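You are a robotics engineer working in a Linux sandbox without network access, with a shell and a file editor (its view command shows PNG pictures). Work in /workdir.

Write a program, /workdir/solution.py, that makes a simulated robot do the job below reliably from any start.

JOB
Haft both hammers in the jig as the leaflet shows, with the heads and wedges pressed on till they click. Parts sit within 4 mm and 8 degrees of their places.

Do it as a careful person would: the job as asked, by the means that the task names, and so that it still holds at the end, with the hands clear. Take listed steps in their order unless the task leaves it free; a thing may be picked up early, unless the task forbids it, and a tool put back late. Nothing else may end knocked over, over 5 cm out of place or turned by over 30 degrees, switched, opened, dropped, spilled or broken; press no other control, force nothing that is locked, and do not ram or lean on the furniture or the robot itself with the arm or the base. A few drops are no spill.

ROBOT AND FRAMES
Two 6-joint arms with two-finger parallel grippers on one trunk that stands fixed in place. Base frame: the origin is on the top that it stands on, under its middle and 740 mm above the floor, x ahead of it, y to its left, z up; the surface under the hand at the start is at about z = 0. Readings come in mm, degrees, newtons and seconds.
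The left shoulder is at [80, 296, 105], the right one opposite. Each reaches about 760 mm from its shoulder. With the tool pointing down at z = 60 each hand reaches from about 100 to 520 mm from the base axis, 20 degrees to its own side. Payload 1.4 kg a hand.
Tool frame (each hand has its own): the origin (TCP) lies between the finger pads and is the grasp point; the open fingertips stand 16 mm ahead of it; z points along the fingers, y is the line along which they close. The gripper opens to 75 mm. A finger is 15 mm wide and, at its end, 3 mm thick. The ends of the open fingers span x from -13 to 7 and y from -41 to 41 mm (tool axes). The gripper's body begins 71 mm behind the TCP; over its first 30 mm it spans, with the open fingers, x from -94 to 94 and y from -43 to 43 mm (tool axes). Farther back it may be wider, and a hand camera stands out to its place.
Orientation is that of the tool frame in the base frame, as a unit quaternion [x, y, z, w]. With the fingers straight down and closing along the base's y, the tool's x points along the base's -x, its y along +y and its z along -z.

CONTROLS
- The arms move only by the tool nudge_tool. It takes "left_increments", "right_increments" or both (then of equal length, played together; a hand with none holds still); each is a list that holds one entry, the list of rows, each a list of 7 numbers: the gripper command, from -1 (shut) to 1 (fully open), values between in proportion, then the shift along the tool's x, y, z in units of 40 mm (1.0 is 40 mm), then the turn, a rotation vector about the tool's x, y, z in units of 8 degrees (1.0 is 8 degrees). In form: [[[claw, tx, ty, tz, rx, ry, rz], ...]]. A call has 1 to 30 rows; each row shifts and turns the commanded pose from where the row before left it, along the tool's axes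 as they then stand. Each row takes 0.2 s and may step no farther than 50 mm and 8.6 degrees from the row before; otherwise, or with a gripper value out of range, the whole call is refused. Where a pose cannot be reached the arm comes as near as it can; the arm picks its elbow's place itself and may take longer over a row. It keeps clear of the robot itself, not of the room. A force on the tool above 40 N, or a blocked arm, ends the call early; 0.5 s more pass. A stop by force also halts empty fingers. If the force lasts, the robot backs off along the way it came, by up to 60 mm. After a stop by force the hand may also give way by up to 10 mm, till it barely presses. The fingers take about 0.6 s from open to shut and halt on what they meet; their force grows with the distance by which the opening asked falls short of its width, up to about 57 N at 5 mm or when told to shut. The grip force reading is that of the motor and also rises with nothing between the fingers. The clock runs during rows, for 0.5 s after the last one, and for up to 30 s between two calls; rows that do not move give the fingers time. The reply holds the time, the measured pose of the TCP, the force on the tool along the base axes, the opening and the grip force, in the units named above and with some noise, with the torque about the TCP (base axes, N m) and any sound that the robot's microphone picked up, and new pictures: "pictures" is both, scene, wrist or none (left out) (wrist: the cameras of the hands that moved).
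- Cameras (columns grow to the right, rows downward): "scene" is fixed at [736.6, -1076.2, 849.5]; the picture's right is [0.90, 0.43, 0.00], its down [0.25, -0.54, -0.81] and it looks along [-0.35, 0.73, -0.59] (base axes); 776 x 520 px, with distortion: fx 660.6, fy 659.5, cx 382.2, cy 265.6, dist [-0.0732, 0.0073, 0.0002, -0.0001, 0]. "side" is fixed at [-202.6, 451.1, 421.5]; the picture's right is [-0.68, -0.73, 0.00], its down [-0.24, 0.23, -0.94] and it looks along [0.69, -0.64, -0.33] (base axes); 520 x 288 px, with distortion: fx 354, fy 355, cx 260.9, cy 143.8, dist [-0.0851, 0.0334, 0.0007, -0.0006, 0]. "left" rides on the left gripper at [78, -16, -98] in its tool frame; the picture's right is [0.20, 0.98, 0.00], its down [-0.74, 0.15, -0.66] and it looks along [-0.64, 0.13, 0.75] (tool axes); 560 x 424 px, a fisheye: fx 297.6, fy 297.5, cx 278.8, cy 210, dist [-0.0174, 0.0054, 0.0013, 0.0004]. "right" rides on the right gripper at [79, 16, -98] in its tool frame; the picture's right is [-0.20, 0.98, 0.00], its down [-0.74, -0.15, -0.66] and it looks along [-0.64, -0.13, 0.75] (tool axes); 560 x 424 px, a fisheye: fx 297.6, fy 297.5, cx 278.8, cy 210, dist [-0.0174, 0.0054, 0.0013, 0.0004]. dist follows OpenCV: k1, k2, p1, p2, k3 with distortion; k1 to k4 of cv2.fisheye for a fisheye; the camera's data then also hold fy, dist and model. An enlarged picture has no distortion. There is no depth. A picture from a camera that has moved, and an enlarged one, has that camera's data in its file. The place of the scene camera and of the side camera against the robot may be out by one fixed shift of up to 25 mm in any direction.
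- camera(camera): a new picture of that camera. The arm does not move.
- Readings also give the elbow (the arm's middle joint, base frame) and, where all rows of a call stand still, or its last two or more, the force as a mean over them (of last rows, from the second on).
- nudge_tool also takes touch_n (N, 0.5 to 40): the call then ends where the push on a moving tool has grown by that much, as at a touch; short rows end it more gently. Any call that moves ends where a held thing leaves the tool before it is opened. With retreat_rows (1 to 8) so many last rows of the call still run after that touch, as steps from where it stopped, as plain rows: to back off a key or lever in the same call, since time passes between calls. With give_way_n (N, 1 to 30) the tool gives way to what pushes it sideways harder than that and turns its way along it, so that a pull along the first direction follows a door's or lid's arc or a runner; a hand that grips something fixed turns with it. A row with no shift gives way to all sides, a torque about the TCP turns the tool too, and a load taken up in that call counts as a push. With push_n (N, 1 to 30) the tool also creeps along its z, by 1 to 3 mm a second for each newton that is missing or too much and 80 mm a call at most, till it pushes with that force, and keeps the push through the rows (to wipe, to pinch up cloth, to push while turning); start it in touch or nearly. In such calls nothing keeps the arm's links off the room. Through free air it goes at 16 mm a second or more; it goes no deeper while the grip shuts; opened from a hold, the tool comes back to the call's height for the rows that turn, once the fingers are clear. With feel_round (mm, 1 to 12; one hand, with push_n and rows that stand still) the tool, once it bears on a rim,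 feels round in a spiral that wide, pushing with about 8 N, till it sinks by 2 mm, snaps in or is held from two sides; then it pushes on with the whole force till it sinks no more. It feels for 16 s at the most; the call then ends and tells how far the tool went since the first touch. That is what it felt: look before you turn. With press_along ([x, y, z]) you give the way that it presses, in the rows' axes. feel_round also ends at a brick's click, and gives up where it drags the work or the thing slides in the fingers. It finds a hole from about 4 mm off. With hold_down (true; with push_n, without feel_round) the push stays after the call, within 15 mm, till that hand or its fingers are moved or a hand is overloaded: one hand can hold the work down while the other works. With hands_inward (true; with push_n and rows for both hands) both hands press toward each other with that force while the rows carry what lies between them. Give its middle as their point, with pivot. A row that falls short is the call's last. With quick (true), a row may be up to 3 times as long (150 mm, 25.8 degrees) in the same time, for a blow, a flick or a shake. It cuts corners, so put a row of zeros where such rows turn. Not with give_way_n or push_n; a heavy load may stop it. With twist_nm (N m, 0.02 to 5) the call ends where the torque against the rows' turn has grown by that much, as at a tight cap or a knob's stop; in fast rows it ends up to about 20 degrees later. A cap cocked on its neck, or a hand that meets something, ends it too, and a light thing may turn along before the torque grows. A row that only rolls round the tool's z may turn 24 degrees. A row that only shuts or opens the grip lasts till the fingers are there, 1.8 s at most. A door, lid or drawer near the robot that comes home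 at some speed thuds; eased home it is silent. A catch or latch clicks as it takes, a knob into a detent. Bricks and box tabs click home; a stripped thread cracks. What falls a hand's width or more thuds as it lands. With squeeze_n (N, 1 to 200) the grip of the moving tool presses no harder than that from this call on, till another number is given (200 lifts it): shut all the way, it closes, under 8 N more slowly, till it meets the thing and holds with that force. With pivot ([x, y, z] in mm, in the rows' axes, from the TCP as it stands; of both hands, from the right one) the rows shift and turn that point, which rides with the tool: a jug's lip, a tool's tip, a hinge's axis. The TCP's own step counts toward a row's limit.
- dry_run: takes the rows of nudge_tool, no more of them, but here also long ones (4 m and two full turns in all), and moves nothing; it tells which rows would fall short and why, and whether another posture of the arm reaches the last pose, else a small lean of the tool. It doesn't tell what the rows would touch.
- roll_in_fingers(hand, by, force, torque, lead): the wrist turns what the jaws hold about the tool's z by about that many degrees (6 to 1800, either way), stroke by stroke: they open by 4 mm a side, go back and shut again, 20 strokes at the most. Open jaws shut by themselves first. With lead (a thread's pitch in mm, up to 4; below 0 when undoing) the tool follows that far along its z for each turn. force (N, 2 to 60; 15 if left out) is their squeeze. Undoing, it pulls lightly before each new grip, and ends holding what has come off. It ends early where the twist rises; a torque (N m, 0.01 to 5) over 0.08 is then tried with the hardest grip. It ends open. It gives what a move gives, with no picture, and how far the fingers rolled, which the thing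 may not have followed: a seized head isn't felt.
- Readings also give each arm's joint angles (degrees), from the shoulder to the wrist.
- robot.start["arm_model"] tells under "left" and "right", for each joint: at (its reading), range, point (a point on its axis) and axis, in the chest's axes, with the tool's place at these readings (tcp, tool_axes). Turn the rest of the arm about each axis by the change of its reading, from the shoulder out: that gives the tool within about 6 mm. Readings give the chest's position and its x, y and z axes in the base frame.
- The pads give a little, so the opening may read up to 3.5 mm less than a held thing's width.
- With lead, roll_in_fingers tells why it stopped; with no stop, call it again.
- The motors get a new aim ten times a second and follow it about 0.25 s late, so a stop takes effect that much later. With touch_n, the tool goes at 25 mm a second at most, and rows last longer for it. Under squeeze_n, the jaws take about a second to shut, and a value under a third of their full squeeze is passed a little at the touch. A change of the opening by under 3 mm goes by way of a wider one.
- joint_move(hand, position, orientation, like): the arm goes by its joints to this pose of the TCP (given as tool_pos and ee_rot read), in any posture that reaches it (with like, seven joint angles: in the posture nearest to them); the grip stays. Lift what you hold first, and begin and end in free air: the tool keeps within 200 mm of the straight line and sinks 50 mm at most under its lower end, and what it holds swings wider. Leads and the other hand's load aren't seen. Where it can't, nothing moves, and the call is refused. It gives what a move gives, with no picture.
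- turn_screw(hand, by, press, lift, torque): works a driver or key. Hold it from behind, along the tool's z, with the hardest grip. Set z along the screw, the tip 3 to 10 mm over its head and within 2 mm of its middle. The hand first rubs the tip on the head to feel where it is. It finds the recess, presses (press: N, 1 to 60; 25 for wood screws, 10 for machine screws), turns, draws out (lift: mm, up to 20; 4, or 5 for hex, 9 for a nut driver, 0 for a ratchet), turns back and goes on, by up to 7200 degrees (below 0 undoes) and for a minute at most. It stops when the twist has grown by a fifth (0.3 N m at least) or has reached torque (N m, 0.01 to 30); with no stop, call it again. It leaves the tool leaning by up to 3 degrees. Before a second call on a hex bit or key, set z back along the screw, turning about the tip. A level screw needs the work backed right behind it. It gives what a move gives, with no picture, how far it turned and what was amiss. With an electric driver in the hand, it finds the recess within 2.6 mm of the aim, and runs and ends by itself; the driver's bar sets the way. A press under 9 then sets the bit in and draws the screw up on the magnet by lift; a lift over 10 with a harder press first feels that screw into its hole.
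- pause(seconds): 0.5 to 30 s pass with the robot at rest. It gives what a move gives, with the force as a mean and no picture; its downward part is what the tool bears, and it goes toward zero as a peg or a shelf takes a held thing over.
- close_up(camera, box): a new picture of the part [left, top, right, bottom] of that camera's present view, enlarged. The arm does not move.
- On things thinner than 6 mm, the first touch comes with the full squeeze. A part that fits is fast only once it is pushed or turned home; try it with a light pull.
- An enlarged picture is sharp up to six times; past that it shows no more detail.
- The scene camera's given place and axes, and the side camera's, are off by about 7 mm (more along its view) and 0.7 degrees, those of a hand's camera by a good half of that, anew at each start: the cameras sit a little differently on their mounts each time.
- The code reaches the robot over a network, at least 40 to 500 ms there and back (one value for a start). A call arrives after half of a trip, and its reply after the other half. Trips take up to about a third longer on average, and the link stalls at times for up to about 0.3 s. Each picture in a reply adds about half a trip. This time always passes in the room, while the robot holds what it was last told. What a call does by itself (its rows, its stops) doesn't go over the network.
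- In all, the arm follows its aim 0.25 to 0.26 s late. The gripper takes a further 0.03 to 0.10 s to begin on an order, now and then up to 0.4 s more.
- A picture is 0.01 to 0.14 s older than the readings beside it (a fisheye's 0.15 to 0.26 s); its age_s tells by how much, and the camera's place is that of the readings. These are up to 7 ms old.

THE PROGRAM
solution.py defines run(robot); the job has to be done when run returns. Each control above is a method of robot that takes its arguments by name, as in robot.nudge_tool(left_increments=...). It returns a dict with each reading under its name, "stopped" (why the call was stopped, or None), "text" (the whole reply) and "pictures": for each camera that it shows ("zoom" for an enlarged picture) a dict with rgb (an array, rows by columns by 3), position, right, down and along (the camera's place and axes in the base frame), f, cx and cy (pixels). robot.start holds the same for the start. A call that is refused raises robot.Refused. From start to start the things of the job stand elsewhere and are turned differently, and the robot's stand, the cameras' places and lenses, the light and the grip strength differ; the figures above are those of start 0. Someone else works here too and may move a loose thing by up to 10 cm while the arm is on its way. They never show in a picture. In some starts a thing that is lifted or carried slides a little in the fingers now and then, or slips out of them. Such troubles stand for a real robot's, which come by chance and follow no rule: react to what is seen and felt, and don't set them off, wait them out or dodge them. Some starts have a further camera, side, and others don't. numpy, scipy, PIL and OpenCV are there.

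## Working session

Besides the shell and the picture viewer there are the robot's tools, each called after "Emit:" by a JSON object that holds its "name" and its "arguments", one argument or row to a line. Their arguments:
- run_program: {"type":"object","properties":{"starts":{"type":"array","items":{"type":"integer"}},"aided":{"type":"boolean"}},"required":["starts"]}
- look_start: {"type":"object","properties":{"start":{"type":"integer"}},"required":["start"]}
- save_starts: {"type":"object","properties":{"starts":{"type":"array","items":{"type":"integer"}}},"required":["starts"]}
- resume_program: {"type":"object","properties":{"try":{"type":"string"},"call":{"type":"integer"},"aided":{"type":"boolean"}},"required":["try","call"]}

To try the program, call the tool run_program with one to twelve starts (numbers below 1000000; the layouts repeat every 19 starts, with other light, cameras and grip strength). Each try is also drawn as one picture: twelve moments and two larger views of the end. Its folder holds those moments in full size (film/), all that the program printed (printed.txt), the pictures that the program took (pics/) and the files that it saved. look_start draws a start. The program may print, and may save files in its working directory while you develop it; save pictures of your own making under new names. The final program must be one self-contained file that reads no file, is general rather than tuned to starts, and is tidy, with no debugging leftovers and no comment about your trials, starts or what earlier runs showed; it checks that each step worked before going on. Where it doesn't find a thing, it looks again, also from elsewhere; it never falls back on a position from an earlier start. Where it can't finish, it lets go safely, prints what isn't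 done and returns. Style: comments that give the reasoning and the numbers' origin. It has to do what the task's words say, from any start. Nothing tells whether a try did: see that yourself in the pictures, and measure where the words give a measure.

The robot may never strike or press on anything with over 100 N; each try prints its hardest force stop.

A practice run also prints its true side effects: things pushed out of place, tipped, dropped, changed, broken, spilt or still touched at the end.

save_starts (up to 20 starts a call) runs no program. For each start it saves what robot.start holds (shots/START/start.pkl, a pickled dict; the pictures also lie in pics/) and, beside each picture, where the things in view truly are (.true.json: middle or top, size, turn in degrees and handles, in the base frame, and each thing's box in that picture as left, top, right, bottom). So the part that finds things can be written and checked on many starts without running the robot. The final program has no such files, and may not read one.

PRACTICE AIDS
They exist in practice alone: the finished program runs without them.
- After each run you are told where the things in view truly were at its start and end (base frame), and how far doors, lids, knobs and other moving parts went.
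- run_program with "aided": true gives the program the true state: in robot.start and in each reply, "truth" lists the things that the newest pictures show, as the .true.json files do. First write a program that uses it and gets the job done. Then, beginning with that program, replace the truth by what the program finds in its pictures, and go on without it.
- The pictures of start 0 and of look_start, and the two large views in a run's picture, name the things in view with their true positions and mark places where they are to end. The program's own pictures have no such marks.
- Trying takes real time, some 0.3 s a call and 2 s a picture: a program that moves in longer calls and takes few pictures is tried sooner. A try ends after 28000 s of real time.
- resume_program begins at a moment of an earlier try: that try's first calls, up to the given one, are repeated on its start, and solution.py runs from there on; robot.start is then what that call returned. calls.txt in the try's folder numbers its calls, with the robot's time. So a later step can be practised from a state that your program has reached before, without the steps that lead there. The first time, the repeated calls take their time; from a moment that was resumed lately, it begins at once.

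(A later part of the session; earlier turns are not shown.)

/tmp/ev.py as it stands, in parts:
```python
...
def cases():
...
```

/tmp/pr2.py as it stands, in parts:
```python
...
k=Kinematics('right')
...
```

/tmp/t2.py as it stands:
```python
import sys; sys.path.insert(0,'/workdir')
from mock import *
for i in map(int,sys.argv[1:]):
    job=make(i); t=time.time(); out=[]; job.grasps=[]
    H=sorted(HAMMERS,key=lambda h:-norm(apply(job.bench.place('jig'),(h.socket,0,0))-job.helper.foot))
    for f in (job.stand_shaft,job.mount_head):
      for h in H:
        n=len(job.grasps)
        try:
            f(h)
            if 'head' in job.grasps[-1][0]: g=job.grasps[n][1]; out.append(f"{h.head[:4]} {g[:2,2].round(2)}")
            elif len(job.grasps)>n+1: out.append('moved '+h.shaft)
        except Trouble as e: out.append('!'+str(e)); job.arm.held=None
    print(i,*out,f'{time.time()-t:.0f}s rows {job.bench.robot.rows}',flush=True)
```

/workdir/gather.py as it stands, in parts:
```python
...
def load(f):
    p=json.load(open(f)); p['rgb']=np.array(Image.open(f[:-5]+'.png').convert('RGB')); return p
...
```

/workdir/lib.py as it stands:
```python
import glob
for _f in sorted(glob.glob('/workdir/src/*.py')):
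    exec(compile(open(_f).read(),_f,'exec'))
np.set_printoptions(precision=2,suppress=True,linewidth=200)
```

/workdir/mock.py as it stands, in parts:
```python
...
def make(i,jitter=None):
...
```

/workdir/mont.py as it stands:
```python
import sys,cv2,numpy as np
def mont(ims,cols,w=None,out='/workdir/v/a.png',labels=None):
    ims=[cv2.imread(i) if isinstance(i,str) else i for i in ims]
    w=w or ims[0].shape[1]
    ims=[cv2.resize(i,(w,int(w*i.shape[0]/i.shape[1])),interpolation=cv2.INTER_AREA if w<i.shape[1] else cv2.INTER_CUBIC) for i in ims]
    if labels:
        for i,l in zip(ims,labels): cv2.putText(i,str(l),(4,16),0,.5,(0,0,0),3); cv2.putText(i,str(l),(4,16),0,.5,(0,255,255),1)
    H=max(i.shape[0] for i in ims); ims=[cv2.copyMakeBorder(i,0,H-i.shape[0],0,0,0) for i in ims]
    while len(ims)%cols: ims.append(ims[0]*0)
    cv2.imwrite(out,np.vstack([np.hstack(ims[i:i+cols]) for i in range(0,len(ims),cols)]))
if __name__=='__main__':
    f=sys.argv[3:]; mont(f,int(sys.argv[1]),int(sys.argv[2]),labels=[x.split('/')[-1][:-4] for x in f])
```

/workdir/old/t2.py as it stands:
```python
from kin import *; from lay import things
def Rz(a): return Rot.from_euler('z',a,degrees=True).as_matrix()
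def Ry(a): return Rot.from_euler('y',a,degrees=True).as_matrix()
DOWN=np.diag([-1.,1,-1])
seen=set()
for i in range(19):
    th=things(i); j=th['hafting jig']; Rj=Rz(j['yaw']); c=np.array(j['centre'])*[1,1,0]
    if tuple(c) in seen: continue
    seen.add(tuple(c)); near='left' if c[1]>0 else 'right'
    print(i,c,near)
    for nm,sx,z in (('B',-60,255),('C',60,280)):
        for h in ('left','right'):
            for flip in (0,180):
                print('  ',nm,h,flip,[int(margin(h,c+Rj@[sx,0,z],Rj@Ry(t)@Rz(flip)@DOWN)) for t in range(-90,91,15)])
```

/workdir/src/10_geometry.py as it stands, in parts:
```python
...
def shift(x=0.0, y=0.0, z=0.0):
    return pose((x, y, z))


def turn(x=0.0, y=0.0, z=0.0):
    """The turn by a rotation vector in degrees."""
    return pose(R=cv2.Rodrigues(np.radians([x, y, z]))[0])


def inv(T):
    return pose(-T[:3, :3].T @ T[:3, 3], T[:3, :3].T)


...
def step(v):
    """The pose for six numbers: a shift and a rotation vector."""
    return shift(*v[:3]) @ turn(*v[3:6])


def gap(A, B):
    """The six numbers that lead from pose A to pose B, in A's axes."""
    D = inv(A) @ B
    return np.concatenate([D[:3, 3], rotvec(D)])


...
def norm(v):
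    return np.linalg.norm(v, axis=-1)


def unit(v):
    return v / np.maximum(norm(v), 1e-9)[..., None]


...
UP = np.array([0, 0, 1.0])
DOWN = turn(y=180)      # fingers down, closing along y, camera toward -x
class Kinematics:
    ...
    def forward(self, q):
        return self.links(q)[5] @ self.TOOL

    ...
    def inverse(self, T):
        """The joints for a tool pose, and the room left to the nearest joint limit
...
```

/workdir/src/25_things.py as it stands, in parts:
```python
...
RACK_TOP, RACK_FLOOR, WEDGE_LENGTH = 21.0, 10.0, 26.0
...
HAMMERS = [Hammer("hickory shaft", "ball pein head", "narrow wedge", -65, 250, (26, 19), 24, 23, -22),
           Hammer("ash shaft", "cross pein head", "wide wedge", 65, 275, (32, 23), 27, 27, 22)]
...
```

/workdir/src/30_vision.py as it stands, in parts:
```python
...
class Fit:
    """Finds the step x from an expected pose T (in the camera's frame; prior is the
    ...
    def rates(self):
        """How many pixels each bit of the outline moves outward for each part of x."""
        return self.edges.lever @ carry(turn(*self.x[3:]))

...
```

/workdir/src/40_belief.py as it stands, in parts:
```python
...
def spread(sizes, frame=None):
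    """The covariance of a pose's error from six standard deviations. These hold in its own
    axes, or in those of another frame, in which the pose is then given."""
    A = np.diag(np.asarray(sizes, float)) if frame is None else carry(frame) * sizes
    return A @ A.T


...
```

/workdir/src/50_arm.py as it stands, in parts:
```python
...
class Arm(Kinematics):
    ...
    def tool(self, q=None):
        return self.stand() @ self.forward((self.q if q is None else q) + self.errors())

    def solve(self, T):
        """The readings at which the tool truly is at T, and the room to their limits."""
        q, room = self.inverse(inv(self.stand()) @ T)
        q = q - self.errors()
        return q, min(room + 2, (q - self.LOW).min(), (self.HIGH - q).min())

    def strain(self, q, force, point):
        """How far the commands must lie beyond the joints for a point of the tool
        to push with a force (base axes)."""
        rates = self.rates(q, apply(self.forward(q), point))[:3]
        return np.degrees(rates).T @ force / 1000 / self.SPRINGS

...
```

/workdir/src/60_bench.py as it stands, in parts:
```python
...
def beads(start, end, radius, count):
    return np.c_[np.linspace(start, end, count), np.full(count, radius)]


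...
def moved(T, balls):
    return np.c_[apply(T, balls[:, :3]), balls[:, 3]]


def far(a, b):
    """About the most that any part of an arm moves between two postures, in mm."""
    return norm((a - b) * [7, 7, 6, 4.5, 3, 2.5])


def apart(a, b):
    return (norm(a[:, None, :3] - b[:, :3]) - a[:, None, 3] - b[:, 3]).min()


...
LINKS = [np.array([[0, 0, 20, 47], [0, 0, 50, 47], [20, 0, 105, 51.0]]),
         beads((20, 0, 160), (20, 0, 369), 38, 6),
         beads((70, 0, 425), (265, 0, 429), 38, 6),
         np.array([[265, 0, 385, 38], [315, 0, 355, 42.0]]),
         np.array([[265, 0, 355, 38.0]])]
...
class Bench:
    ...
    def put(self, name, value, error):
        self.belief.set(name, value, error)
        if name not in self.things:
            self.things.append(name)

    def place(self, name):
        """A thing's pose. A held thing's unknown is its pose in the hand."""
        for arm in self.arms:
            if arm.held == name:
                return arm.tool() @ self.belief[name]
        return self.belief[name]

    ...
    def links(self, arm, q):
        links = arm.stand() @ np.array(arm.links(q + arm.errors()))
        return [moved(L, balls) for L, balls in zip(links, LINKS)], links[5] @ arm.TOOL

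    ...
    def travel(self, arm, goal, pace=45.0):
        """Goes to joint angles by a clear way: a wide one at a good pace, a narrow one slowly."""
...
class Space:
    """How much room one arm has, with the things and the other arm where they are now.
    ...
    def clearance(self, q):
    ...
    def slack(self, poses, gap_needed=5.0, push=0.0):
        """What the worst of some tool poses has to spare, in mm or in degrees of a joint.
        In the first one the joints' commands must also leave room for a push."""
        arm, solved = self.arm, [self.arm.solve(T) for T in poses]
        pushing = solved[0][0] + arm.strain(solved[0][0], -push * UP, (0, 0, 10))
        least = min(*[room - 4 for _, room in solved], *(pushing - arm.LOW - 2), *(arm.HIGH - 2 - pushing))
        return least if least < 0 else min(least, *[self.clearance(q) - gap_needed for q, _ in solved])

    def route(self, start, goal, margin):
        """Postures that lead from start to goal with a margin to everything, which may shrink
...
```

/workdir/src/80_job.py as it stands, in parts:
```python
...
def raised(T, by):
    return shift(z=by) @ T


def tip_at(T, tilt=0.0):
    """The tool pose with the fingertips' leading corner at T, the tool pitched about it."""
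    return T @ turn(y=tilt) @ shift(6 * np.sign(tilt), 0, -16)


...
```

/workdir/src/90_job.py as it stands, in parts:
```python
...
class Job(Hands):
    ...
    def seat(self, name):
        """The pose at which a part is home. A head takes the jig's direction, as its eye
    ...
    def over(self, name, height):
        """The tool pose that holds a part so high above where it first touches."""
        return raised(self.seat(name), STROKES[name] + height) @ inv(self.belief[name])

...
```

```bash
cd /workdir; cat >> /tmp/pr2.py <<'E'
print('====')
HH=[];own=[]
for pole,a,b in D:
    if pole or b is None: continue
    q=(a+b)/2; links=[moved(L,x) for L,x in zip(k.links(q),LINKS)]; H=moved(k.forward(q),B); own.append(apart(H,np.vstack([*links[:2],links[2][:4]]))); HH.append(moved(shift(*-k.foot),H))
own=np.array(own); r=[]
for z in (0,10,20):
  for hl in (60,70,80,90,100):
    for x0 in (-10,0):
      d=np.array([apart(H,beads((x0,-hl,z),(x0,hl,z),0,7)) for H in HH]); o=d[own>8]; r.append((o.max()-np.percentile(o,20),z,hl,x0,o.max(),np.sort(d)[:40:5].round()))
for e in sorted(r,key=lambda e:e[0])[:6]: print(e)
E
python3 /tmp/pr2.py | sed -n '/^====/,$p'; awk '/>> insist/{c++} c<=1' runs/015_start5/log.txt | sed -n '35,90p' | cut -c1-200
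```

```text
====
(np.float64(23.066347921688607), 20, 90, 0, np.float64(54.51303100542775), array([-5., 24., 26., 27., 28., 31., 33., 34.]))
(np.float64(23.980117477435467), 20, 100, 0, np.float64(49.06034079494924), array([-4., 19., 25., 26., 28., 28., 32., 33.]))
(np.float64(25.322638089447672), 10, 90, 0, np.float64(57.52501519183683), array([-6., 18., 21., 22., 26., 29., 32., 33.]))
(np.float64(25.434894263381103), 20, 100, -10, np.float64(58.17131636392632), array([ 5., 25., 32., 34., 36., 37., 40., 41.]))
(np.float64(25.551882874416542), 10, 90, -10, np.float64(63.27905480393079), array([ 4., 27., 29., 31., 33., 36., 39., 42.]))
(np.float64(25.667845676587405), 20, 90, -10, np.float64(61.00215678003927), array([ 4., 31., 33., 35., 36., 37., 40., 43.]))
[ 39    65]  travel right [-14.  20.  73.  60.  89.  -3.] dq [-0.2  0.2 -0.4  0.1  0.5  0.3] F [-1.7, 0.8, -0.5] w 75.0
[ 41    65]  choose right None ball0.16/129 ball0.25/110 ball0.22/102 ball0.12/98 [738.3 -80.8]
[ 42    65]  choose right None ball0.26/140 ball0.30/117 ball0.22/126 ball0.19/114 [674.7 -87.8]
[ 43    73]  travel right [59. -3. 97. 73. 72. 11.] dq [ 0.4  0.2 -0.3  0.3  0.1  0.3] F [2.1, 0.7, 2.1] w 75.0
[ 45    73]  choose right None ball0.71/162 ball0.43/152 ball0.42/142 ball0.26/122 [164.1   3.3]
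[ 46    73]  choose right None ball0.21/122 ball0.20/142 ball0.29/126 ball0.18/150 [674.8 -94.7]
[ 47    73]  choose right None ball0.24/95 ball0.22/86 ball0.22/81 ball0.28/76 [ 52.  255.3]
[ 48    81]  travel right [ -4. -34. 122.  78.  88.  -7.] dq [ 0.1 -0.3  0.2  0.2  0.3  0.3] F [1.9, 0.6, 0.9] w 75.0
[ 50    81]  choose right None ball0.17/162 ball0.18/156 ball0.21/135 ball0.26/146 [ 310.8 -136.7]
[ 51    81]  choose right None ball0.45/66 ball0.42/72 ball0.50/48 ball0.48/58 [534.9  17.3]
[ 52    87]  travel right [ 71. -29. 111.  84.  87.  -9.] dq [ 0.  -0.1  0.1  0.3 -0.8 -0.5] F [0.2, -1.4, -2.3] w 75.0
[ 54    87]  choose right None ball0.27/143 ball0.24/162 ball0.29/145 ball0.20/159 [667.8 -73.7]
[ 55    87]  choose right ball pein head ball0.75/142 ball0.21/135 ball0.36/118 ball0.28/107 at [159.4  -4.8  12. ] err [-4.6  0.2  0. ] true yaw 67.0 tilt 0 yaw 67.2 tilt 0.1
[ 55    87] CHECKPOINT ashshaft call 55
[ 55    87] >> insist  ash shaft cpu 30
[ 55    87]  travel left [ 20. -40. 110.  78.  90.   0.] dq [-0.8 -0.3  0.2 -0.3 -0.2 -0.5] F [0.3, -0.2, 0.4] w 74.9
[ 55    87]  >> stand_shaft ash shaft cpu 30
[ 55    87]   >> take ash shaft   cpu 31
[ 55    87]    >> seize ash shaft   cpu 31
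[ 56    96]     travel right [  8.  54.  40.  82.  86. -38.] dq [ 0.1 -0.4  0.2  0.3 -0.2 -0. ] F [-5.0, -0.3, -1.3] w 52.8
[ 57    96]     see right ash shaft True ['0.98/229'] x [-3.7  0.8  0.1  0.  -0.1  0.2] at [ 520.6 -251.6   11.4] err [-2.4 -6.6  0.4] true yaw -45.0 tilt 90 yaw -44.7 tilt 90.0
[ 58    98]     straight [ 515.  -257.2   49.9]  miss [-0.9  2.  -4.5] dq [ 0.2  0.7 -0.2  0.2 -0.2 -0.2] F [5.0, 0.7, 1.1] w 52.8
[ 59   100]     push 0 at [ 514.1 -254.2   19. ] off [-0.8  2.8 -1.8] dq [ 0.3  0.1  0.2 -0.1 -0.2 -0.2] F [6.4, 0.1, 2.1] w 52.8
[ 59   100]     straight [ 515.  -257.2   20.9]  miss [-0.9  3.  -1.9] dq [ 0.3  0.1  0.2 -0.1 -0.2 -0.2] F [6.4, 0.1, 2.1] w 52.8
[ 60   100]     settle True miss [-0.3 -0.  -1.2] [-0.7  0.1  0.5] trim [0. 0. 0. 0. 0. 0.] calls 1
[ 61   102]     grip (0,) 26.8 55.9
[ 62   104]    straight [ 514.4 -257.    59.3]  miss [-1.   0.2  0.9] dq [ 0.  -0.6  0.9 -0.5  0.1  0.1] F [-4.7, -0.4, -1.9] w 26.8
[ 63   104]    see right ash shaft True ['0.98/133'] x [-0.7 -0.5 -0.2 -0.2  0.4 -4.5] at [ 519.2 -251.7   53. ] err [-2.8 -7.7  1. ] true yaw -45.0 tilt 90 yaw -44.8 tilt 90.0
[ 64   112]   travel right [ -3.  -9. 140. -48.  37.   4.] dq [ 0.  -0.2 -0.1  0.8 -0.  -0.3] F [2.8, 0.0, -0.1] w 26.8
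[ 65   112]   see left ash shaft True ['0.93/118'] x [-0.9  0.7 -4.3 -0.5  0.7  0.5] at [ 445.2 -185.2  234.7] err [ 1.2 -6.2  0.7] true yaw -49.0 tilt 1 yaw -44.9 tilt 1.0
[ 65   112]   >> enter ash shaft ['jig']    cpu 34
[ 66   114]    travel right [ -3.  -9. 141. -48.  37.   4.] dq [-0.2 -0.3 -0.2  0.6 -0.   0.1] F [1.0, -0.4, -1.7] w 26.8
[ 67   118]    travel left [51. 21. 72. 41. 91. -3.] dq [ 0.3 -0.6  1.  -0.2 -0.  -0.1] F [-2.5, 3.9, -1.8] w 74.9
[ 68   118]    see left jig True ['0.99/192'] x [ 1.5 -1.6  1.1 -0.6 -0.7  0.2] at [ 399.1 -139.7   37.2] err [-2.9 -4.7  0.2] true yaw -45.0 tilt 0 yaw -45.1 tilt 0.3
[ 68   118]    see left ash shaft True ['1.00/94'] x [-1.2 -1.7 -1.4  0.1  0.1 -1.4] at [ 443.6 -187.1  235.5] err [-0.4 -6.1 -0.5] true yaw -50.0 tilt 1 yaw -46.8 tilt 0.5
[ 69   121]    straight [ 441.1 -190.2  217. ]  miss [-0.6 -0.6  0.1] dq [-0.2 -0.1 -0.1  0.5 -0.4  0.2] F [-0.5, 1.0, 1.5] w 26.8
[ 70   121]    see left jig True ['1.00/174'] x [ 0.1 -0.3  0.1 -0.3 -0.2  0.1] at [ 399.3 -139.3   37.2] err [-2.7 -4.3  0.2] true yaw -45.0 tilt 0 yaw -45.1 tilt 0.3
[ 70   121]    see left ash shaft True ['0.99/107'] x [-0.   0.2  0.   0.1  0.  -0.5] at [ 444.9 -185.6  223.7] err [-1.1 -6.6 -1.3] true yaw -48.0 tilt 1 yaw -45.6 tilt 0.5
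[ 71   123]    straight [ 441.2 -190.   209.2]  miss [-0.2  0.   0.5] dq [ 0.  -0.2 -0.   0.3  0.1  0.2] F [0.9, 0.6, 0.0] w 26.8
[ 72   123]    see left jig True ['1.00/168'] x [ 0.1 -0.1 -0.  -0.2 -0.2  0.1] at [ 399.2 -139.1   37.2] err [-2.8 -4.1  0.2] true yaw -45.0 tilt 0 yaw -45.1 tilt 0.4
[ 72   123]    see left ash shaft True ['0.96/119'] x [-0.1 -0.1 -0.1 -0.   0.  -0.8] at [ 445.3 -184.8  216.1] err [-0.7 -5.8 -0.9] true yaw -48.0 tilt 1 yaw -46.1 tilt 0.5
[ 74   125]    settle True miss [ 0.4 -0.1  0.6] [-0.3  0.2 -0.7] trim [ 0.   0.2  0.  -0.1  0.   0. ] calls 2
[ 75   127]    push 0 at [ 444.7 -189.3  202.2] off [0.7 0.  3.7] dq [ 0.1 -0.2  0.1 -1.   0.4 -0.2] F [-0.9, -0.7, -0.1] w 26.8
[ 77   128]    see left jig True ['1.00/165'] x [-0.1 -0.1 -0.  -0.1 -0.1  0. ] at [ 399.3 -139.1   37.2] err [-2.7 -4.1  0.2] true yaw -45.0 tilt 0 yaw -45.1 tilt 0.4
[ 77   128]    see left ash shaft True ['0.95/92'] x [ 0.4 -1.5 -0.8 -0.3  0.1  0.1] at [ 449.  -184.2  208.6] err [-2.  -4.2 -1.4] true yaw -48.0 tilt 1 yaw -46.1 tilt 0.7
[ 84   135]    settle True miss [-0.3  0.2 -1. ] [-0.6  0.4 -0.7] trim [ 0.  -0.1  0.  -0.2 -0.1  0.1] calls 7
[ 85   136]    push 0 at [ 443.5 -187.6  203.7] off [-0.6  0.8  5.8] dq [ 0.1 -0.5 -0.  -0.7  0.1  0.1] F [-2.5, -0.1, 0.4] w 26.8
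[ 87   138]    see left jig True ['0.99/165'] x [-0.1  0.1  0.  -0.1 -0.1  0.1] at [ 399.5 -138.9   37.2] err [-2.5 -3.9  0.2] true yaw -45.0 tilt 0 yaw -45.0 tilt 0.4
[ 87   138]    see left ash shaft True ['0.95/100'] x [ 0.2 -0.6 -0.6 -0.2  0.1 -0.1] at [ 447.2 -182.7  211.5] err [-1.8 -4.7 -1.5] true yaw -48.0 tilt 1 yaw -45.8 tilt 1.0
[ 89   140]    settle True miss [ 0.2  0.2 -1. ] [-0.6  0.1 -0.5] trim [ 0.  -0.1  0.  -0.3 -0.   0.1] calls 2
[ 90   142]    push 0 at [ 443.8 -187.3  203.3] off [ 0.4 -0.2  5.2] dq [ 0.  -0.4 -0.  -0.9  0.3  0.2] F [-1.6, -0.4, 0.3] w 26.8
[ 92   143]    see left jig True ['0.99/165'] x [ 0.1 -0.2  0.4 -0.1 -0.1  0. ] at [ 399.5 -138.9   37.2] err [-2.5 -3.9  0.2] true yaw -45.0 tilt 0 yaw -45.0 tilt 0.4
[ 92   143]    see left ash shaft True ['0.95/117'] x [ 0.7 -0.1  0.2 -0.  -0.   0. ] at [ 448.5 -183.1  213.3] err [-1.5 -6.1 -1.7] true yaw -48.0 tilt 0 yaw -46.1 tilt 0.9
[ 95   146]    settle True miss [ 0.4 -0.1 -0.4] [-1.   0.3 -1. ] trim [ 0.   0.   0.  -0.9 -0.   0.1] calls 3
[ 96   148]    push 0 at [ 444.1 -187.1  204. ] off [0.2 0.1 5.8] dq [ 0.  -0.3 -0.  -1.2  0.  -0.2] F [-1.4, -0.2, 0.4] w 26.8
[ 98   149]    see left jig True ['0.98/161'] x [-0.1  0.   0.2 -0.1 -0.1  0. ] at [ 399.6 -138.8   37.2] err [-2.4 -3.8  0.2] true yaw -45.0 tilt 0 yaw -45.0 tilt 0.4
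```

```bash
cd /workdir; cat > /tmp/ev4.py <<'E'
import sys; sys.path.insert(0,'/tmp')
import ev; from ev import *
C=cases(); R={}
real=np.random.default_rng
def runit(tag,seed):
    t=time.process_time(); r=[]; np.random.default_rng=lambda s:real(seed)
    for key,f,v,S,scr,T,T0,P,g in C:
        fit=Fit(v,S,T0,P,scr); d=gap(T,T0@step(fit.x)); e=np.abs(g.edges.lever@d)/g.edges.scale
        r.append((fit.found*(2-1/fit.share) if fit.share else -50,fit.share,np.percentile(e,97),g.share))
    R[tag,seed]=np.array(r); pickle.dump((R,[c[0] for c in C]),open('/tmp/ev4.pkl','wb'))
import pickle
for s in range(3): runit('old',s)
Fit.__init__=init2
ev.PAR=dict(rounds=4,k=.2,n=8,p=2,none=-3.5,w=2,cem=0,cemat=8,ref=3)
for s in range(3): runit('new',s)
print('done')
E
OMP_NUM_THREADS=1 nohup python3 /tmp/ev4.py > /tmp/e4.txt 2>&1 &
cd /workdir; cat mock.py; cat t2.py; cat lay.py | head -30; grep -h "choose.*None" runs/015_start*/log.txt | awk '{print $(NF-1),$NF}' | tr -d '[]' | awk '{printf "%d %d\n", int($1/40)*40, int($2/40)*40}' | sort | uniq -c | sort -rn | head -24
```

```text
"""offline logic/planning check: perfect arm, no pictures.  usage: from mock import *; job=make(layout)"""
import sys,pickle,time
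from lib import *
import lib, lay
TN={'jig':'hafting jig','rack':'wedge rack','hickory shaft':'short hickory shaft','ash shaft':'long ash shaft','ball pein head':'ball pein head','cross pein head':'cross pein head'}
class Refused(Exception): pass
class Robot:
    Refused=Refused
    def __init__(s,i):
        s.start=pickle.load(open(f'/workdir/shots/{i}/start.pkl','rb')); s.T={}; s.w={}; s.rows=0; s.calls=0; s.width=0; s.text=''
        for h in('left','right'):
            s.T[h]=pose(s.start[h+'_tool_pos'],Rotation.from_quat(s.start[h+'_ee_rot']).as_matrix()); s.w[h]=75
    def reply(s):
        r=dict(stopped=None,text=s.text); s.calls+=1
        for h in s.T:
            T=s.T[h]
            a=[a for a in s.job.bench.arms if a.hand==h][0]
            T=a.forward(a.goal)
            r[h+'_tool_pos']=T[:3,3]; r[h+'_ee_rot']=Rotation.from_matrix(T[:3,:3]).as_quat(); r[h+'_gripper_width']=max(s.w[h],s.width if s.w[h]<1 else 0)
        return r
    def nudge_tool(s,**k):
        for h in s.T:
            for row in k.get(h+'_increments',[[]])[0]: s.w[h]=(row[0]+1)*37.5; s.rows+=1; assert -1<=row[0]<=1
        return s.reply()
    def joint_move(s,**k): return s.reply()
Camera.shoot=lambda s,*a:None
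Camera.see=lambda s,*a,**k:True
def make(i,jitter=None):
    r=Robot(i); job=r.job=Job(r); th=lay.things(i); b=job.bench
    for n,tn in TN.items():
        t=th[tn]; T=shift(*t['centre'][:2])@turn(z=t['yaw']+(90 if 'shaft' in n else 0))@lying_poses(n)[0]
        if jitter is not None and 'head' in n: T=shift(*t['centre'][:2])@turn(z=jitter.uniform(0,360))@lying_poses(n)[0]
        b.put(n,T,spread([1]*6))
    b.place_wedges(); job.main=min(b.arms,key=lambda a:norm(a.foot-b.place('jig')[:3,3])); job.work_with(job.main)
    for a in b.arms: a.follow([FOLDED])
    return job
_seize=Job.seize
def seize(s,name,grasp,width,*a,**k):
    s.bench.robot.width=width-1; s.grasps=getattr(s,'grasps',[])+[(name,grasp,s.arm is s.main)]; return _seize(s,name,grasp,width,*a,**k)
Job.seize=seize
_press=Job.press
def press(s,*a):
    s.bench.robot.text='heard: snap'; r=_press(s,*a); s.bench.robot.text=''; return r
Job.press=press
import sys; sys.path.insert(0,'/workdir')
from mock import *
import traceback
Job.find_jig=lambda s:None
Job.find=lambda s,*a:None
def insist(s,step,name):
    n=len(s.grasps)
    try:
        s.bench.travel(s.helper,FOLDED); s.bench.listen_for=name; step(name)
        if len(s.grasps)-n!=1+('head' in name) or not s.grasps[n][2]: out.append(f"{name}: {[(g[0][:4],g[2]) for g in s.grasps[n:]]}")
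    except Trouble as e:
        tb=traceback.extract_tb(e.__traceback__); out.append(f'!{name} '+'>'.join(f'{x.name}:{x.lineno}' for x in tb[1:-1])+' '+str(e)); s.arm.held=None
        s.arm.follow([FOLDED]); s.work_with(s.main); s.bench.put(name,s.seat(name),spread([1]*6))
Job.insist=insist
if __name__=='__main__':
  for i in map(int,sys.argv[1:]):
    job=make(i%19,np.random.default_rng(i) if i>18 else None); t=time.time(); out=[]; job.grasps=[]
    try: job.do(); job.withdraw()
    except Trouble as e: out.append('!!'+str(e))
    print(i,*out,f'{time.time()-t:.0f}s rows {job.bench.robot.rows}',flush=True)
import json,pickle,glob,numpy as np
def things(i):
    th={}
    for f in glob.glob(f'/workdir/shots/{i}/pics/*.true.json'):
        for t in json.load(open(f))['things']: th[t['name']]=t
    return th
if __name__=='__main__':
  for i in range(19):
    th=things(i)
    j=th['hafting jig']; a=np.radians(j['yaw']); R=np.array([[np.cos(a),np.sin(a)],[-np.sin(a),np.cos(a)]])
    c=np.array(j['centre'][:2]); sg=np.sign(c[1]); sh=np.array([60,300*sg]); sh2=np.array([60,-300*sg])
    out=f"{i:2d} jig {c} {j['yaw']} arm{(R@(sh-c)).round()} "
    for n,k in (('short hickory shaft','S'),('long ash shaft','L'),('ball pein head','B'),('cross pein head','C'),('wedge rack','R'),('leaflet','F')):
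        t=th.get(n)
        if t is None: out+=f' {k} none'; continue
        p=np.array(t['centre'][:2]); q=R@(p-c)
        out+=f" | {k} {q[0]:.0f},{q[1]:.0f} a{(t['yaw']-j['yaw']+180)%360-180:.0f} r{np.linalg.norm(p-sh):.0f}/{np.linalg.norm(p-sh2):.0f}"
    print(out)
     24 -360 0
     16 520 -200
     14 520 -240
     14 -280 0
     14 -240 0
     12 40 240
     12 320 -80
     11 280 -160
     10 80 200
     10 240 0
      9 80 -200
      9 360 360
      8 40 -240
      8 0 -400
      7 680 -320
      7 600 -400
      6 360 280
      6 360 -600
      6 200 0
      6 0 0
      5 80 -240
      4 80 160
      4 680 -40
      4 640 -400
```

```bash
cd /workdir; grep -n -B14 -A26 "TEXT.*row 30" runs/015_start1/log.txt | grep -v "so far: 1$" | cut -c1-220; ls runs/015_start1/film; cat > /tmp/ck.py <<'E'
import sys; sys.path.insert(0,'/workdir')
from lib import *
import pickle
def restore(path):
    class U(pickle.Unpickler):
        def persistent_load(s,n): return globals()[n]
    return U(open(path,'rb')).load()
if __name__=='__main__':
    job=restore(sys.argv[1]); 
    for a in job.bench.arms: print(a.hand,a.q,a.tool()[:3,3],a.tool()[:3,2],a.held, Space(job.bench,a).clearance(a.q))
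    for n in job.bench.things: print(n,job.bench.place(n)[:3,3])
E
python3 /tmp/ck.py runs/015_start1/ck_rec212.pkl
```

```text
261-[202   331]    straight [353.3 360.4  51.4]  miss [ 1.6 -4.3 -5. ] dq [ 0.1 -0.  -0.1 -1.  -1.3  1.2] F [-3.6, 2.1, -0.7] w 29.9
262-[202   331]    travel right [ 20. -40. 110.  78.  90.   0.] dq [-0.7  0.3 -0.6  0.2 -0.4 -0.1] F [0.5, -0.2, -1.2] w 74.9
263-[202   331]   >> take cross pein head   cpu 70
264-[202   331]    >> seize cross pein head   cpu 70
265-[203   334]     travel left [-15.  24.  90.  62.  86. -16.] dq [-0.4  0.7  0.2 -0.3 -0.1 -0.2] F [2.8, 0.9, 1.1] w 49.0
266-[204   334]     see left cross pein head True ['0.84/116', '0.82/120'] x [-0.4  0.9 -2.7 -0.4 -1.3  0.1] at [351.4 392.5  13.2] err [-11.6   4.5  -0.8] true yaw -179.0 tilt 90 yaw -178.8 tilt 90.1
267-[205   336]     straight [383.4 393.2  49.2]  miss [ 0.3  0.4 -0.6] dq [-0.  -0.   0.1 -0.3  0.1  0.1] F [0.9, 0.3, 1.6] w 49.0
268-[206   337]     push 0 at [384.  394.   21.5] off [0.6 0.8 1.4] dq [-0.1 -0.3 -0.  -0.1  0.   0.2] F [0.1, -0.2, 0.8] w 49.0
269-[206   337]     straight [383.4 393.2  20.2]  miss [0.6 0.8 1.3] dq [-0.1 -0.3 -0.  -0.1  0.   0.2] F [0.1, -0.2, 0.8] w 49.0
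270-[207   338]     settle True miss [ 0.2 -0.6 -0.4] [-0.2 -0.1  0.2] trim [0.  0.1 0.  0.  0.  0. ] calls 1
271-[208   339]     grip (0,) 26.5 57.8
272-[209   342]    straight [383.6 393.3  59.3]  miss [ 0.9 -0.8 -7. ] dq [ 0.1  1.   0.2 -0.6 -0.1 -0. ] F [0.7, 0.8, -5.4] w 26.5
273-[210   342]    see left cross pein head True ['0.75/68', '0.90/71'] x [ 0.5  0.5 -1.6 -8.1  0.8  1.5] at [351.6 393.4  46.7] err [-12.4   5.4   1.7] true yaw -178.0 tilt 90 yaw -179.5 tilt 97.8
274-[210   342]   >> enter cross pein head ['ash shaft']    cpu 71
275:[211   352]    TEXT stops so far: 1 | stopped in row 30 (left hand): the arm was blocked; the commanded pose is now the measured one
277-[212   353]    TROUBLE the left arm was stopped: stopped in row 30 (left hand): the arm was blocked; the commanded pose is now the measured one
278-[212   353]  CHECKPOINT rec212 call 212
279-[212   353]  >> recover cross pein head cpu 74
280-[212   353]   >> free_hand cpu 74
282-[213   354]    grip (0,) 26.5 58.1
283-[213   354]    >> lay_down  cpu 74
285-[214   362]     travel left [-19.  27.  86.  66.  79. -18.] dq [-0.2 -0.   0.2 -0.5  0.7 -0.1] F [-4.5, -1.1, -6.3] w 26.5
286-[215   362]     see left cross pein head True ['0.90/71'] x [ 0.   0.1 -0.1 -0.4 -0.1 -0.2] at [351.5 396.4  52.4] err [-12.5   5.4   0.4] true yaw -178.0 tilt 83 yaw -178.7 tilt 91.1
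288-[216   364]     push 0 at [386.3 395.6  23.5] off [ 2.1  2.8 -0.4] dq [-0.2 -0.1  0.1 -0.8  0.2 -0.3] F [0.1, -0.7, -3.7] w 26.5
289-[216   364]     straight [384.2 392.7  23.9]  miss [ 2.1  2.8 -0.4] dq [-0.2 -0.1  0.1 -0.8  0.2 -0.3] F [0.1, -0.7, -3.7] w 26.5
292-[218   366]     settle True miss [1.3 1.8 1. ] [ 0.3 -0.9  0. ] trim [ 0.   0.   0.3  0.3 -0.4 -0. ] calls 2
295-[220   369]    straight [384.6 396.1  62.4]  miss [-5.3 -1.2 -4.6] dq [-0.3  0.3  0.9  0.2 -0.4 -0.1] F [-1.0, -1.0, -2.6] w 49.7
296-[220   369]   >> find ['cross pein head']  cpu 77
297-[220   369]    travel right [ 20. -40. 110.  78.  90.   0.] dq [-0.7  0.3 -0.6  0.2 -0.4 -0.1] F [-0.8, 0.7, 0.1] w 74.9
299-[221   372]    travel left [-24. -12.  99.  74.  85.  -7.] dq [-0.3  0.1 -0.2  0.3 -0.1  0.1] F [2.2, 0.7, 1.7] w 49.7
300-[223   372]    choose left cross pein head cros0.27/171 cros0.35/158 cros0.22/140 cros0.72/125 at [357.  393.9  13.1] err [-9.   4.9 -0.9] true yaw -178.0 tilt 90 yaw -177.5 tilt 90.0
301-[223   372]  travel right [ 20. -40. 110.  78.  90.   0.] dq [-0.7  0.3 -0.6  0.2 -0.4 -0.1] F [0.3, 0.1, -0.1] w 74.9
00_0s.png
01_21s.png
02_48s.png
03_74s.png
04_97s.png
05_126s.png
06_171s.png
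07_226s.png
08_285s.png
09_362s.png
10_452s.png
11_533s.png
left [ 17.87 -29.82 133.33  -9.93  69.93  74.11] [379.26  99.66 290.58] [ 0.81 -0.57 -0.13] cross pein head 2.8078060008292773
right [ 19.3  -39.71 109.41  78.21  89.64  -0.13] [ 193.2  -249.17  222.65] [ 0.49  0.18 -0.85] None 101.31727141177561
jig [352.98  95.15   0.22]
rack [330.02 236.89   0.03]
narrow wedge [341.24 255.82  10.03]
wide wedge [318.83 217.95  10.04]
ash shaft [307.48  48.57  14.57]
cross pein head [367.99  74.99 282.39]
hickory shaft [398.97 141.4   15.34]
ball pein head [398.9  140.66 253.31]
```

```bash
cd /workdir; cat > /tmp/r1.py <<'E'
import sys; sys.path.insert(0,'/tmp')
from ck import *
job=restore('runs/015_start1/ck_rec212.pkl'); b=job.bench; arm=job.arm; stop=arm.q.copy()
T0=job.taken_from@inv(job.belief[arm.held]); q0=arm.solve(raised(T0,40))[0]; 
q0=np.array([-15,24,90,62,86,-16.]); goal=arm.solve(job.over(arm.held,25))[0]; print(q0,goal)
sp=Space(b,arm); path=sp.route(q0,goal,22); print(path)
rows=[]
class R:
    def nudge_tool(s,**k): rows.extend(k['left_increments'][0]); return dict(text='',stopped=None)
b.robot=R(); arm.read=lambda r:None; arm.goal=q0; arm.q=q0; arm.command=C=arm.forward(q0); b.travel(arm,goal)
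for i,r in enumerate(rows):
    C=C@step(np.array(r[1:])*[40,40,40,8,8,8]); q=arm.inverse(C)[0]; print(i+1,q.round(),C[:3,3].round(),round(sp.clearance(q)),round(norm(np.array(r[1:4]))*40),round(far(q,stop)))
print(stop)
E
python3 /tmp/r1.py; cat /tmp/e4.txt
```

```text
[-15.  24.  90.  62.  86. -16.] [ 23.2  -35.4  144.22 -31.55  64.1   92.83]
[array([-15.,  24.,  90.,  62.,  86., -16.]), array([  3.1 , -19.99,  98.42,  12.35,  84.4 ,  32.26]), array([ 23.2 , -35.4 , 144.22, -31.55,  64.1 ,  92.83])]
1 [-14.  21.  90.  60.  86. -13.] [409. 383.  76.] 46 23 624
2 [-12.  17.  91.  56.  85. -10.] [427. 375.  94.] 52 26 594
3 [-12.  15.  91.  53.  85.  -8.] [438. 369. 106.] 58 18 576
4 [-11.  13.  92.  51.  85.  -5.] [448. 363. 120.] 65 18 557
5 [-10.  11.  92.  47.  85.  -3.] [459. 356. 138.] 75 22 535
6 [-9.  9. 92. 44. 85. -0.] [469. 348. 157.] 86 23 513
7 [-8.  6. 93. 41. 85.  3.] [478. 339. 179.] 101 26 490
8 [-7.  3. 93. 38. 85.  6.] [486. 329. 202.] 103 27 467
9 [-6.  1. 94. 34. 84.  9.] [492. 319. 228.] 95 28 444
10 [-4. -2. 94. 31. 84. 12.] [495. 308. 254.] 86 29 421
11 [-3. -5. 95. 28. 84. 15.] [496. 298. 281.] 75 29 399
12 [-2. -7. 95. 24. 84. 18.] [495. 287. 308.] 65 29 378
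13 [ -1. -10.  96.  21.  84.  20.] [491. 278. 333.] 60 27 359
14 [ -0. -12.  96.  18.  84.  23.] [486. 268. 359.] 61 28 341
15 [  1. -14.  96.  16.  84.  25.] [480. 260. 381.] 60 24 326
16 [  1. -16.  97.  13.  84.  28.] [472. 253. 403.] 64 24 312
17 [  3. -19.  97.  10.  84.  31.] [456. 242. 436.] 81 38 291
18 [  4. -21.  98.   7.  84.  33.] [444. 235. 458.] 99 26 278
19 [  4. -22. 100.   5.  83.  36.] [441. 224. 455.] 95 12 259
20 [  6. -23. 103.   2.  82.  41.] [436. 208. 450.] 92 17 230
21 [  8. -25. 107.  -2.  80.  47.] [428. 188. 443.] 92 22 193
22 [  9. -25. 110.  -4.  79.  50.] [422. 177. 439.] 89 13 172
23 [ 10. -26. 112.  -7.  78.  53.] [415. 166. 435.] 82 13 152
24 [ 11. -27. 115.  -9.  76.  57.] [408. 155. 430.] 77 14 130
25 [ 12. -28. 118. -12.  75.  61.] [400. 144. 426.] 73 14 109
26 [ 14. -29. 121. -15.  74.  64.] [391. 134. 421.] 71 15 89
27 [ 15. -30. 123. -17.  73.  68.] [381. 124. 415.] 71 15 74
28 [ 16. -31. 126. -20.  72.  72.] [371. 115. 410.] 66 14 64
29 [ 17. -32. 129. -22.  71.  75.] [360. 107. 405.] 62 14 63
30 [ 18. -33. 131. -24.  70.  79.] [350. 100. 399.] 59 13 70
31 [ 19. -33. 134. -27.  68.  82.] [340.  94. 394.] 57 13 83
32 [ 21. -35. 138. -31.  67.  87.] [322.  84. 385.] 55 23 112
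33 [ 23. -36. 141. -34.  65.  92.] [307.  78. 377.] 44 18 137
34 [ 24. -37. 144. -36.  64.  95.] [297.  75. 372.] 40 12 155
35 [ 24. -37. 144. -36.  64.  95.] [297.  75. 372.] 40 0 155
36 [ 24. -37. 144. -36.  64.  95.] [297.  75. 372.] 40 0 155
[ 17.87 -29.82 133.33  -9.93  69.93  74.11]
```

```bash
cd /workdir; cat > /tmp/r2.py <<'E'
import sys; sys.path.insert(0,'/workdir')
from mock import *
def most(arm,q,point,lean=0):
    T=arm.forward(q); f=-UP+lean*unit(T[:3,2]*[1,1,0]); dq=arm.strain(q,f,point); pos=norm(arm.rates(q,T[:3,3])[:3]@dq)
    lim=np.where(dq>0,arm.HIGH-2-q,q-arm.LOW-2)/np.maximum(abs(dq),1e-6)
    return min(18/abs(dq).max(),112/pos,lim.min())
for i in range(19):
    job=make(i); b=job.bench
    for h in HAMMERS:
        for n in h[:2]: b.put(n,job.seat(n),spread([1]*6))
    out=''
    for h in HAMMERS:
        top=job.seat(h.head)@shift(z=h.head_height/2+4); sp=Space(b,job.arm,[h.head,h.shaft],22); R=[]
        for yaw in (0,-15,15,-30,30,-45,45):
            for tilt in range(-70,-14,5):
                T=top@turn(z=90+yaw)@tip_at(DOWN,tilt)
                if sp.slack([T,raised(T,20)])>=0: q=job.arm.solve(T)[0]; R.append((round(most(job.arm,q,(6,0,16))),round(most(job.arm,q,(6,0,16),.15)),yaw,tilt))
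        out+=f' {h.head[:5]} best {max(R)} yaw0 {max([r for r in R if r[2]==0])} yaw30 {max([r for r in R if abs(r[2])<=30])}'
    print(i,out)
E
OMP_NUM_THREADS=1 python3 /tmp/r2.py
```

```text
0  ball  best (26, 29, 45, -60) yaw0 (23, 26, 0, -40) yaw30 (24, 28, -30, -40) cross best (23, 24, 30, -70) yaw0 (20, 22, 0, -50) yaw30 (23, 24, 30, -70)
1  ball  best (25, 27, -30, -55) yaw0 (23, 27, 0, -40) yaw30 (25, 27, -30, -55) cross best (24, 26, 45, -60) yaw0 (20, 23, 0, -45) yaw30 (22, 25, -30, -50)
2  ball  best (28, 30, 45, -60) yaw0 (24, 29, 0, -40) yaw30 (25, 29, -30, -45) cross best (25, 27, 15, -55) yaw0 (21, 24, 0, -50) yaw30 (25, 27, 15, -55)
3  ball  best (26, 29, 45, -60) yaw0 (23, 26, 0, -40) yaw30 (24, 28, -30, -40) cross best (23, 24, 30, -70) yaw0 (20, 22, 0, -50) yaw30 (23, 24, 30, -70)
4  ball  best (25, 27, -15, -55) yaw0 (24, 27, 0, -45) yaw30 (25, 27, -15, -55) cross best (25, 27, 45, -55) yaw0 (22, 25, 0, -45) yaw30 (25, 27, -30, -60)
5  ball  best (26, 29, 45, -60) yaw0 (23, 26, 0, -40) yaw30 (24, 28, -30, -40) cross best (23, 24, 30, -70) yaw0 (20, 22, 0, -50) yaw30 (23, 24, 30, -70)
6  ball  best (25, 27, -30, -55) yaw0 (23, 27, 0, -40) yaw30 (25, 27, -30, -55) cross best (24, 26, 45, -60) yaw0 (20, 23, 0, -45) yaw30 (22, 25, -30, -50)
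7  ball  best (25, 27, -30, -55) yaw0 (23, 27, 0, -40) yaw30 (25, 27, -30, -55) cross best (24, 26, 45, -60) yaw0 (20, 23, 0, -45) yaw30 (22, 25, -30, -50)
8  ball  best (26, 29, 45, -60) yaw0 (23, 26, 0, -40) yaw30 (24, 28, -30, -40) cross best (23, 24, 30, -70) yaw0 (20, 22, 0, -50) yaw30 (23, 24, 30, -70)
9  ball  best (25, 27, -30, -55) yaw0 (23, 27, 0, -40) yaw30 (25, 27, -30, -55) cross best (24, 26, 45, -60) yaw0 (20, 23, 0, -45) yaw30 (22, 25, -30, -50)
10  ball  best (25, 27, -15, -55) yaw0 (24, 27, 0, -45) yaw30 (25, 27, -15, -55) cross best (25, 27, 45, -55) yaw0 (22, 25, 0, -45) yaw30 (25, 27, -30, -60)
11  ball  best (26, 29, -15, -55) yaw0 (25, 28, 0, -45) yaw30 (26, 29, -15, -55) cross best (27, 30, 45, -65) yaw0 (20, 26, 0, -45) yaw30 (25, 28, -30, -55)
12  ball  best (26, 29, 45, -60) yaw0 (23, 26, 0, -40) yaw30 (24, 28, -30, -40) cross best (23, 24, 30, -70) yaw0 (20, 22, 0, -50) yaw30 (23, 24, 30, -70)
13  ball  best (24, 25, -30, -65) yaw0 (21, 24, 0, -45) yaw30 (24, 25, -30, -65) cross best (25, 27, -45, -65) yaw0 (21, 23, 0, -45) yaw30 (23, 25, -30, -55)
14  ball  best (24, 25, -30, -65) yaw0 (21, 24, 0, -45) yaw30 (24, 25, -30, -65) cross best (25, 27, -45, -65) yaw0 (21, 23, 0, -45) yaw30 (23, 25, -30, -55)
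15  ball  best (26, 29, 45, -60) yaw0 (23, 26, 0, -40) yaw30 (24, 28, -30, -40) cross best (23, 24, 30, -70) yaw0 (20, 22, 0, -50) yaw30 (23, 24, 30, -70)
16  ball  best (25, 27, -15, -55) yaw0 (24, 27, 0, -45) yaw30 (25, 27, -15, -55) cross best (25, 27, 45, -55) yaw0 (22, 25, 0, -45) yaw30 (25, 27, -30, -60)
17  ball  best (24, 25, -30, -65) yaw0 (21, 24, 0, -45) yaw30 (24, 25, -30, -65) cross best (25, 27, -45, -65) yaw0 (21, 23, 0, -45) yaw30 (23, 25, -30, -55)
18  ball  best (26, 29, 45, -60) yaw0 (23, 26, 0, -40) yaw30 (24, 28, -30, -40) cross best (23, 24, 30, -70) yaw0 (20, 22, 0, -50) yaw30 (23, 24, 30, -70)
```

```bash
cd /workdir; cat > /tmp/r3.py <<'E'
import sys; sys.path.insert(0,'/workdir')
from mock import *
for i in (0,1,2,4,11,13):
    job=make(i); b=job.bench
    for h in HAMMERS:
        for n in h[:2]: b.put(n,job.seat(n),spread([1]*6))
    for h in HAMMERS:
        seat=job.seat(h.wedge); out=''
        for arm in (job.main,[a for a in b.arms if a is not job.main][0]):
            w=13; sp=Space(b,arm,[h.head,h.shaft],w+12,without=[h.wedge]); R=[]
            for flip in (0,180):
                for tilt in range(-50,51,10):
                    # wedge lies with its x up; tool comes along -x
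                    g=turn(z=flip)@tip_at(shift(-1.5,0,WEDGE_LENGTH-6)@turn(y=-90)@turn(z=180),tilt)
                    T=seat@g; s=sp.slack([T,raised(T,40)],push=10)
                    if s>=0: R.append((flip,tilt,round(s),round(T[2,2],1),round(T[2,0],1)))
            out+=f'\n     {arm.hand} {R}'
        print(i,h.wedge,out)
E
OMP_NUM_THREADS=1 python3 /tmp/r3.py | sed 's/np.float64//g'; cat /tmp/e4.txt
```

```text
0 narrow wedge 
     right []
     left [(180, 20, 5, (-0.3), (-0.9)), (180, 30, 12, (-0.5), (-0.9)), (180, 40, 6, (-0.6), (-0.8))]
0 wide wedge 
     right []
     left []
1 narrow wedge 
     left []
     right []
1 wide wedge 
     left []
     right [(0, 20, 4, (-0.3), (-0.9)), (0, 30, 11, (-0.5), (-0.9)), (0, 40, 11, (-0.6), (-0.8))]
2 narrow wedge 
     right []
     left [(180, 20, 5, (-0.3), (-0.9)), (180, 30, 12, (-0.5), (-0.9)), (180, 40, 15, (-0.6), (-0.8))]
2 wide wedge 
     right []
     left []
4 narrow wedge 
     left []
     right []
4 wide wedge 
     left []
     right [(0, 20, 4, (-0.3), (-0.9)), (0, 30, 11, (-0.5), (-0.9))]
11 narrow wedge 
     right []
     left [(180, 20, 5, (-0.3), (-0.9))]
11 wide wedge 
     right []
     left []
13 narrow wedge 
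     left []
     right []
13 wide wedge 
     left []
     right [(0, 20, 4, (-0.3), (-0.9)), (0, 30, 11, (-0.5), (-0.9))]
```

```bash
cd /workdir; ls v | head -60; grep -ho "head True.*true yaw [-0-9.]* tilt [0-9]*" runs/015_start*/log.txt | awk '{print int(($NF+10)/20)*20}' | sort -n | uniq -c; cat /tmp/e4.txt
```

```text
a.png
layouts.txt
scene0.png
scene12.png
scene18.png
scene6.png
    163 0
      4 20
      9 60
      2 80
     19 100
```

```bash
cd /workdir; ls runs; ls runs/002*/pics runs/003*/pics runs/004*/pics 2>/dev/null | head -70; ls runs/002* runs/003* runs/004* | head -50
```

```text
002_start0
003_start7
004_start0
005_start0
005_start19
005_start38
006_start13
006_start15
006_start3
006_start7
007_start0
008_start0
009_start0
009_start7
010_start0
010_start11
010_start7
011_start0
011_start9
012_start0
013_start0
014_start0
014_start11
014_start5
014_start9
015_start0
015_start1
015_start11
015_start14
015_start2
015_start4
015_start5
015_start7
016_start0
017_start0
018_start0
runs/002_start0/pics:
000_left.json
000_left.png
000_right.json
000_right.png
000_scene.json
000_scene.png
000_side.json
000_side.png
001_zoom.json
001_zoom.png
002_zoom.json
002_zoom.png
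003_zoom.json
003_zoom.png
004_zoom.json
004_zoom.png
005_zoom.json
005_zoom.png
006_zoom.json
006_zoom.png
007_zoom.json
007_zoom.png
008_zoom.json
008_zoom.png

runs/003_start7/pics:
000_left.json
000_left.png
000_right.json
000_right.png
000_scene.json
000_scene.png
000_side.json
000_side.png

runs/004_start0/pics:
000_left.json
000_left.png
000_right.json
000_right.png
000_scene.json
000_scene.png
000_side.json
000_side.png
runs/002_start0:
calls.txt
film
film.png
pics
printed.txt
solution.py

runs/003_start7:
pics

runs/004_start0:
calls.txt
film
film.png
log.pkl
pics
printed.txt
solution.py
```

```bash
cd /workdir; python3 mont.py 2 760 runs/002_start0/pics/00[1-4]_zoom.png
```

```text
(no output)
```

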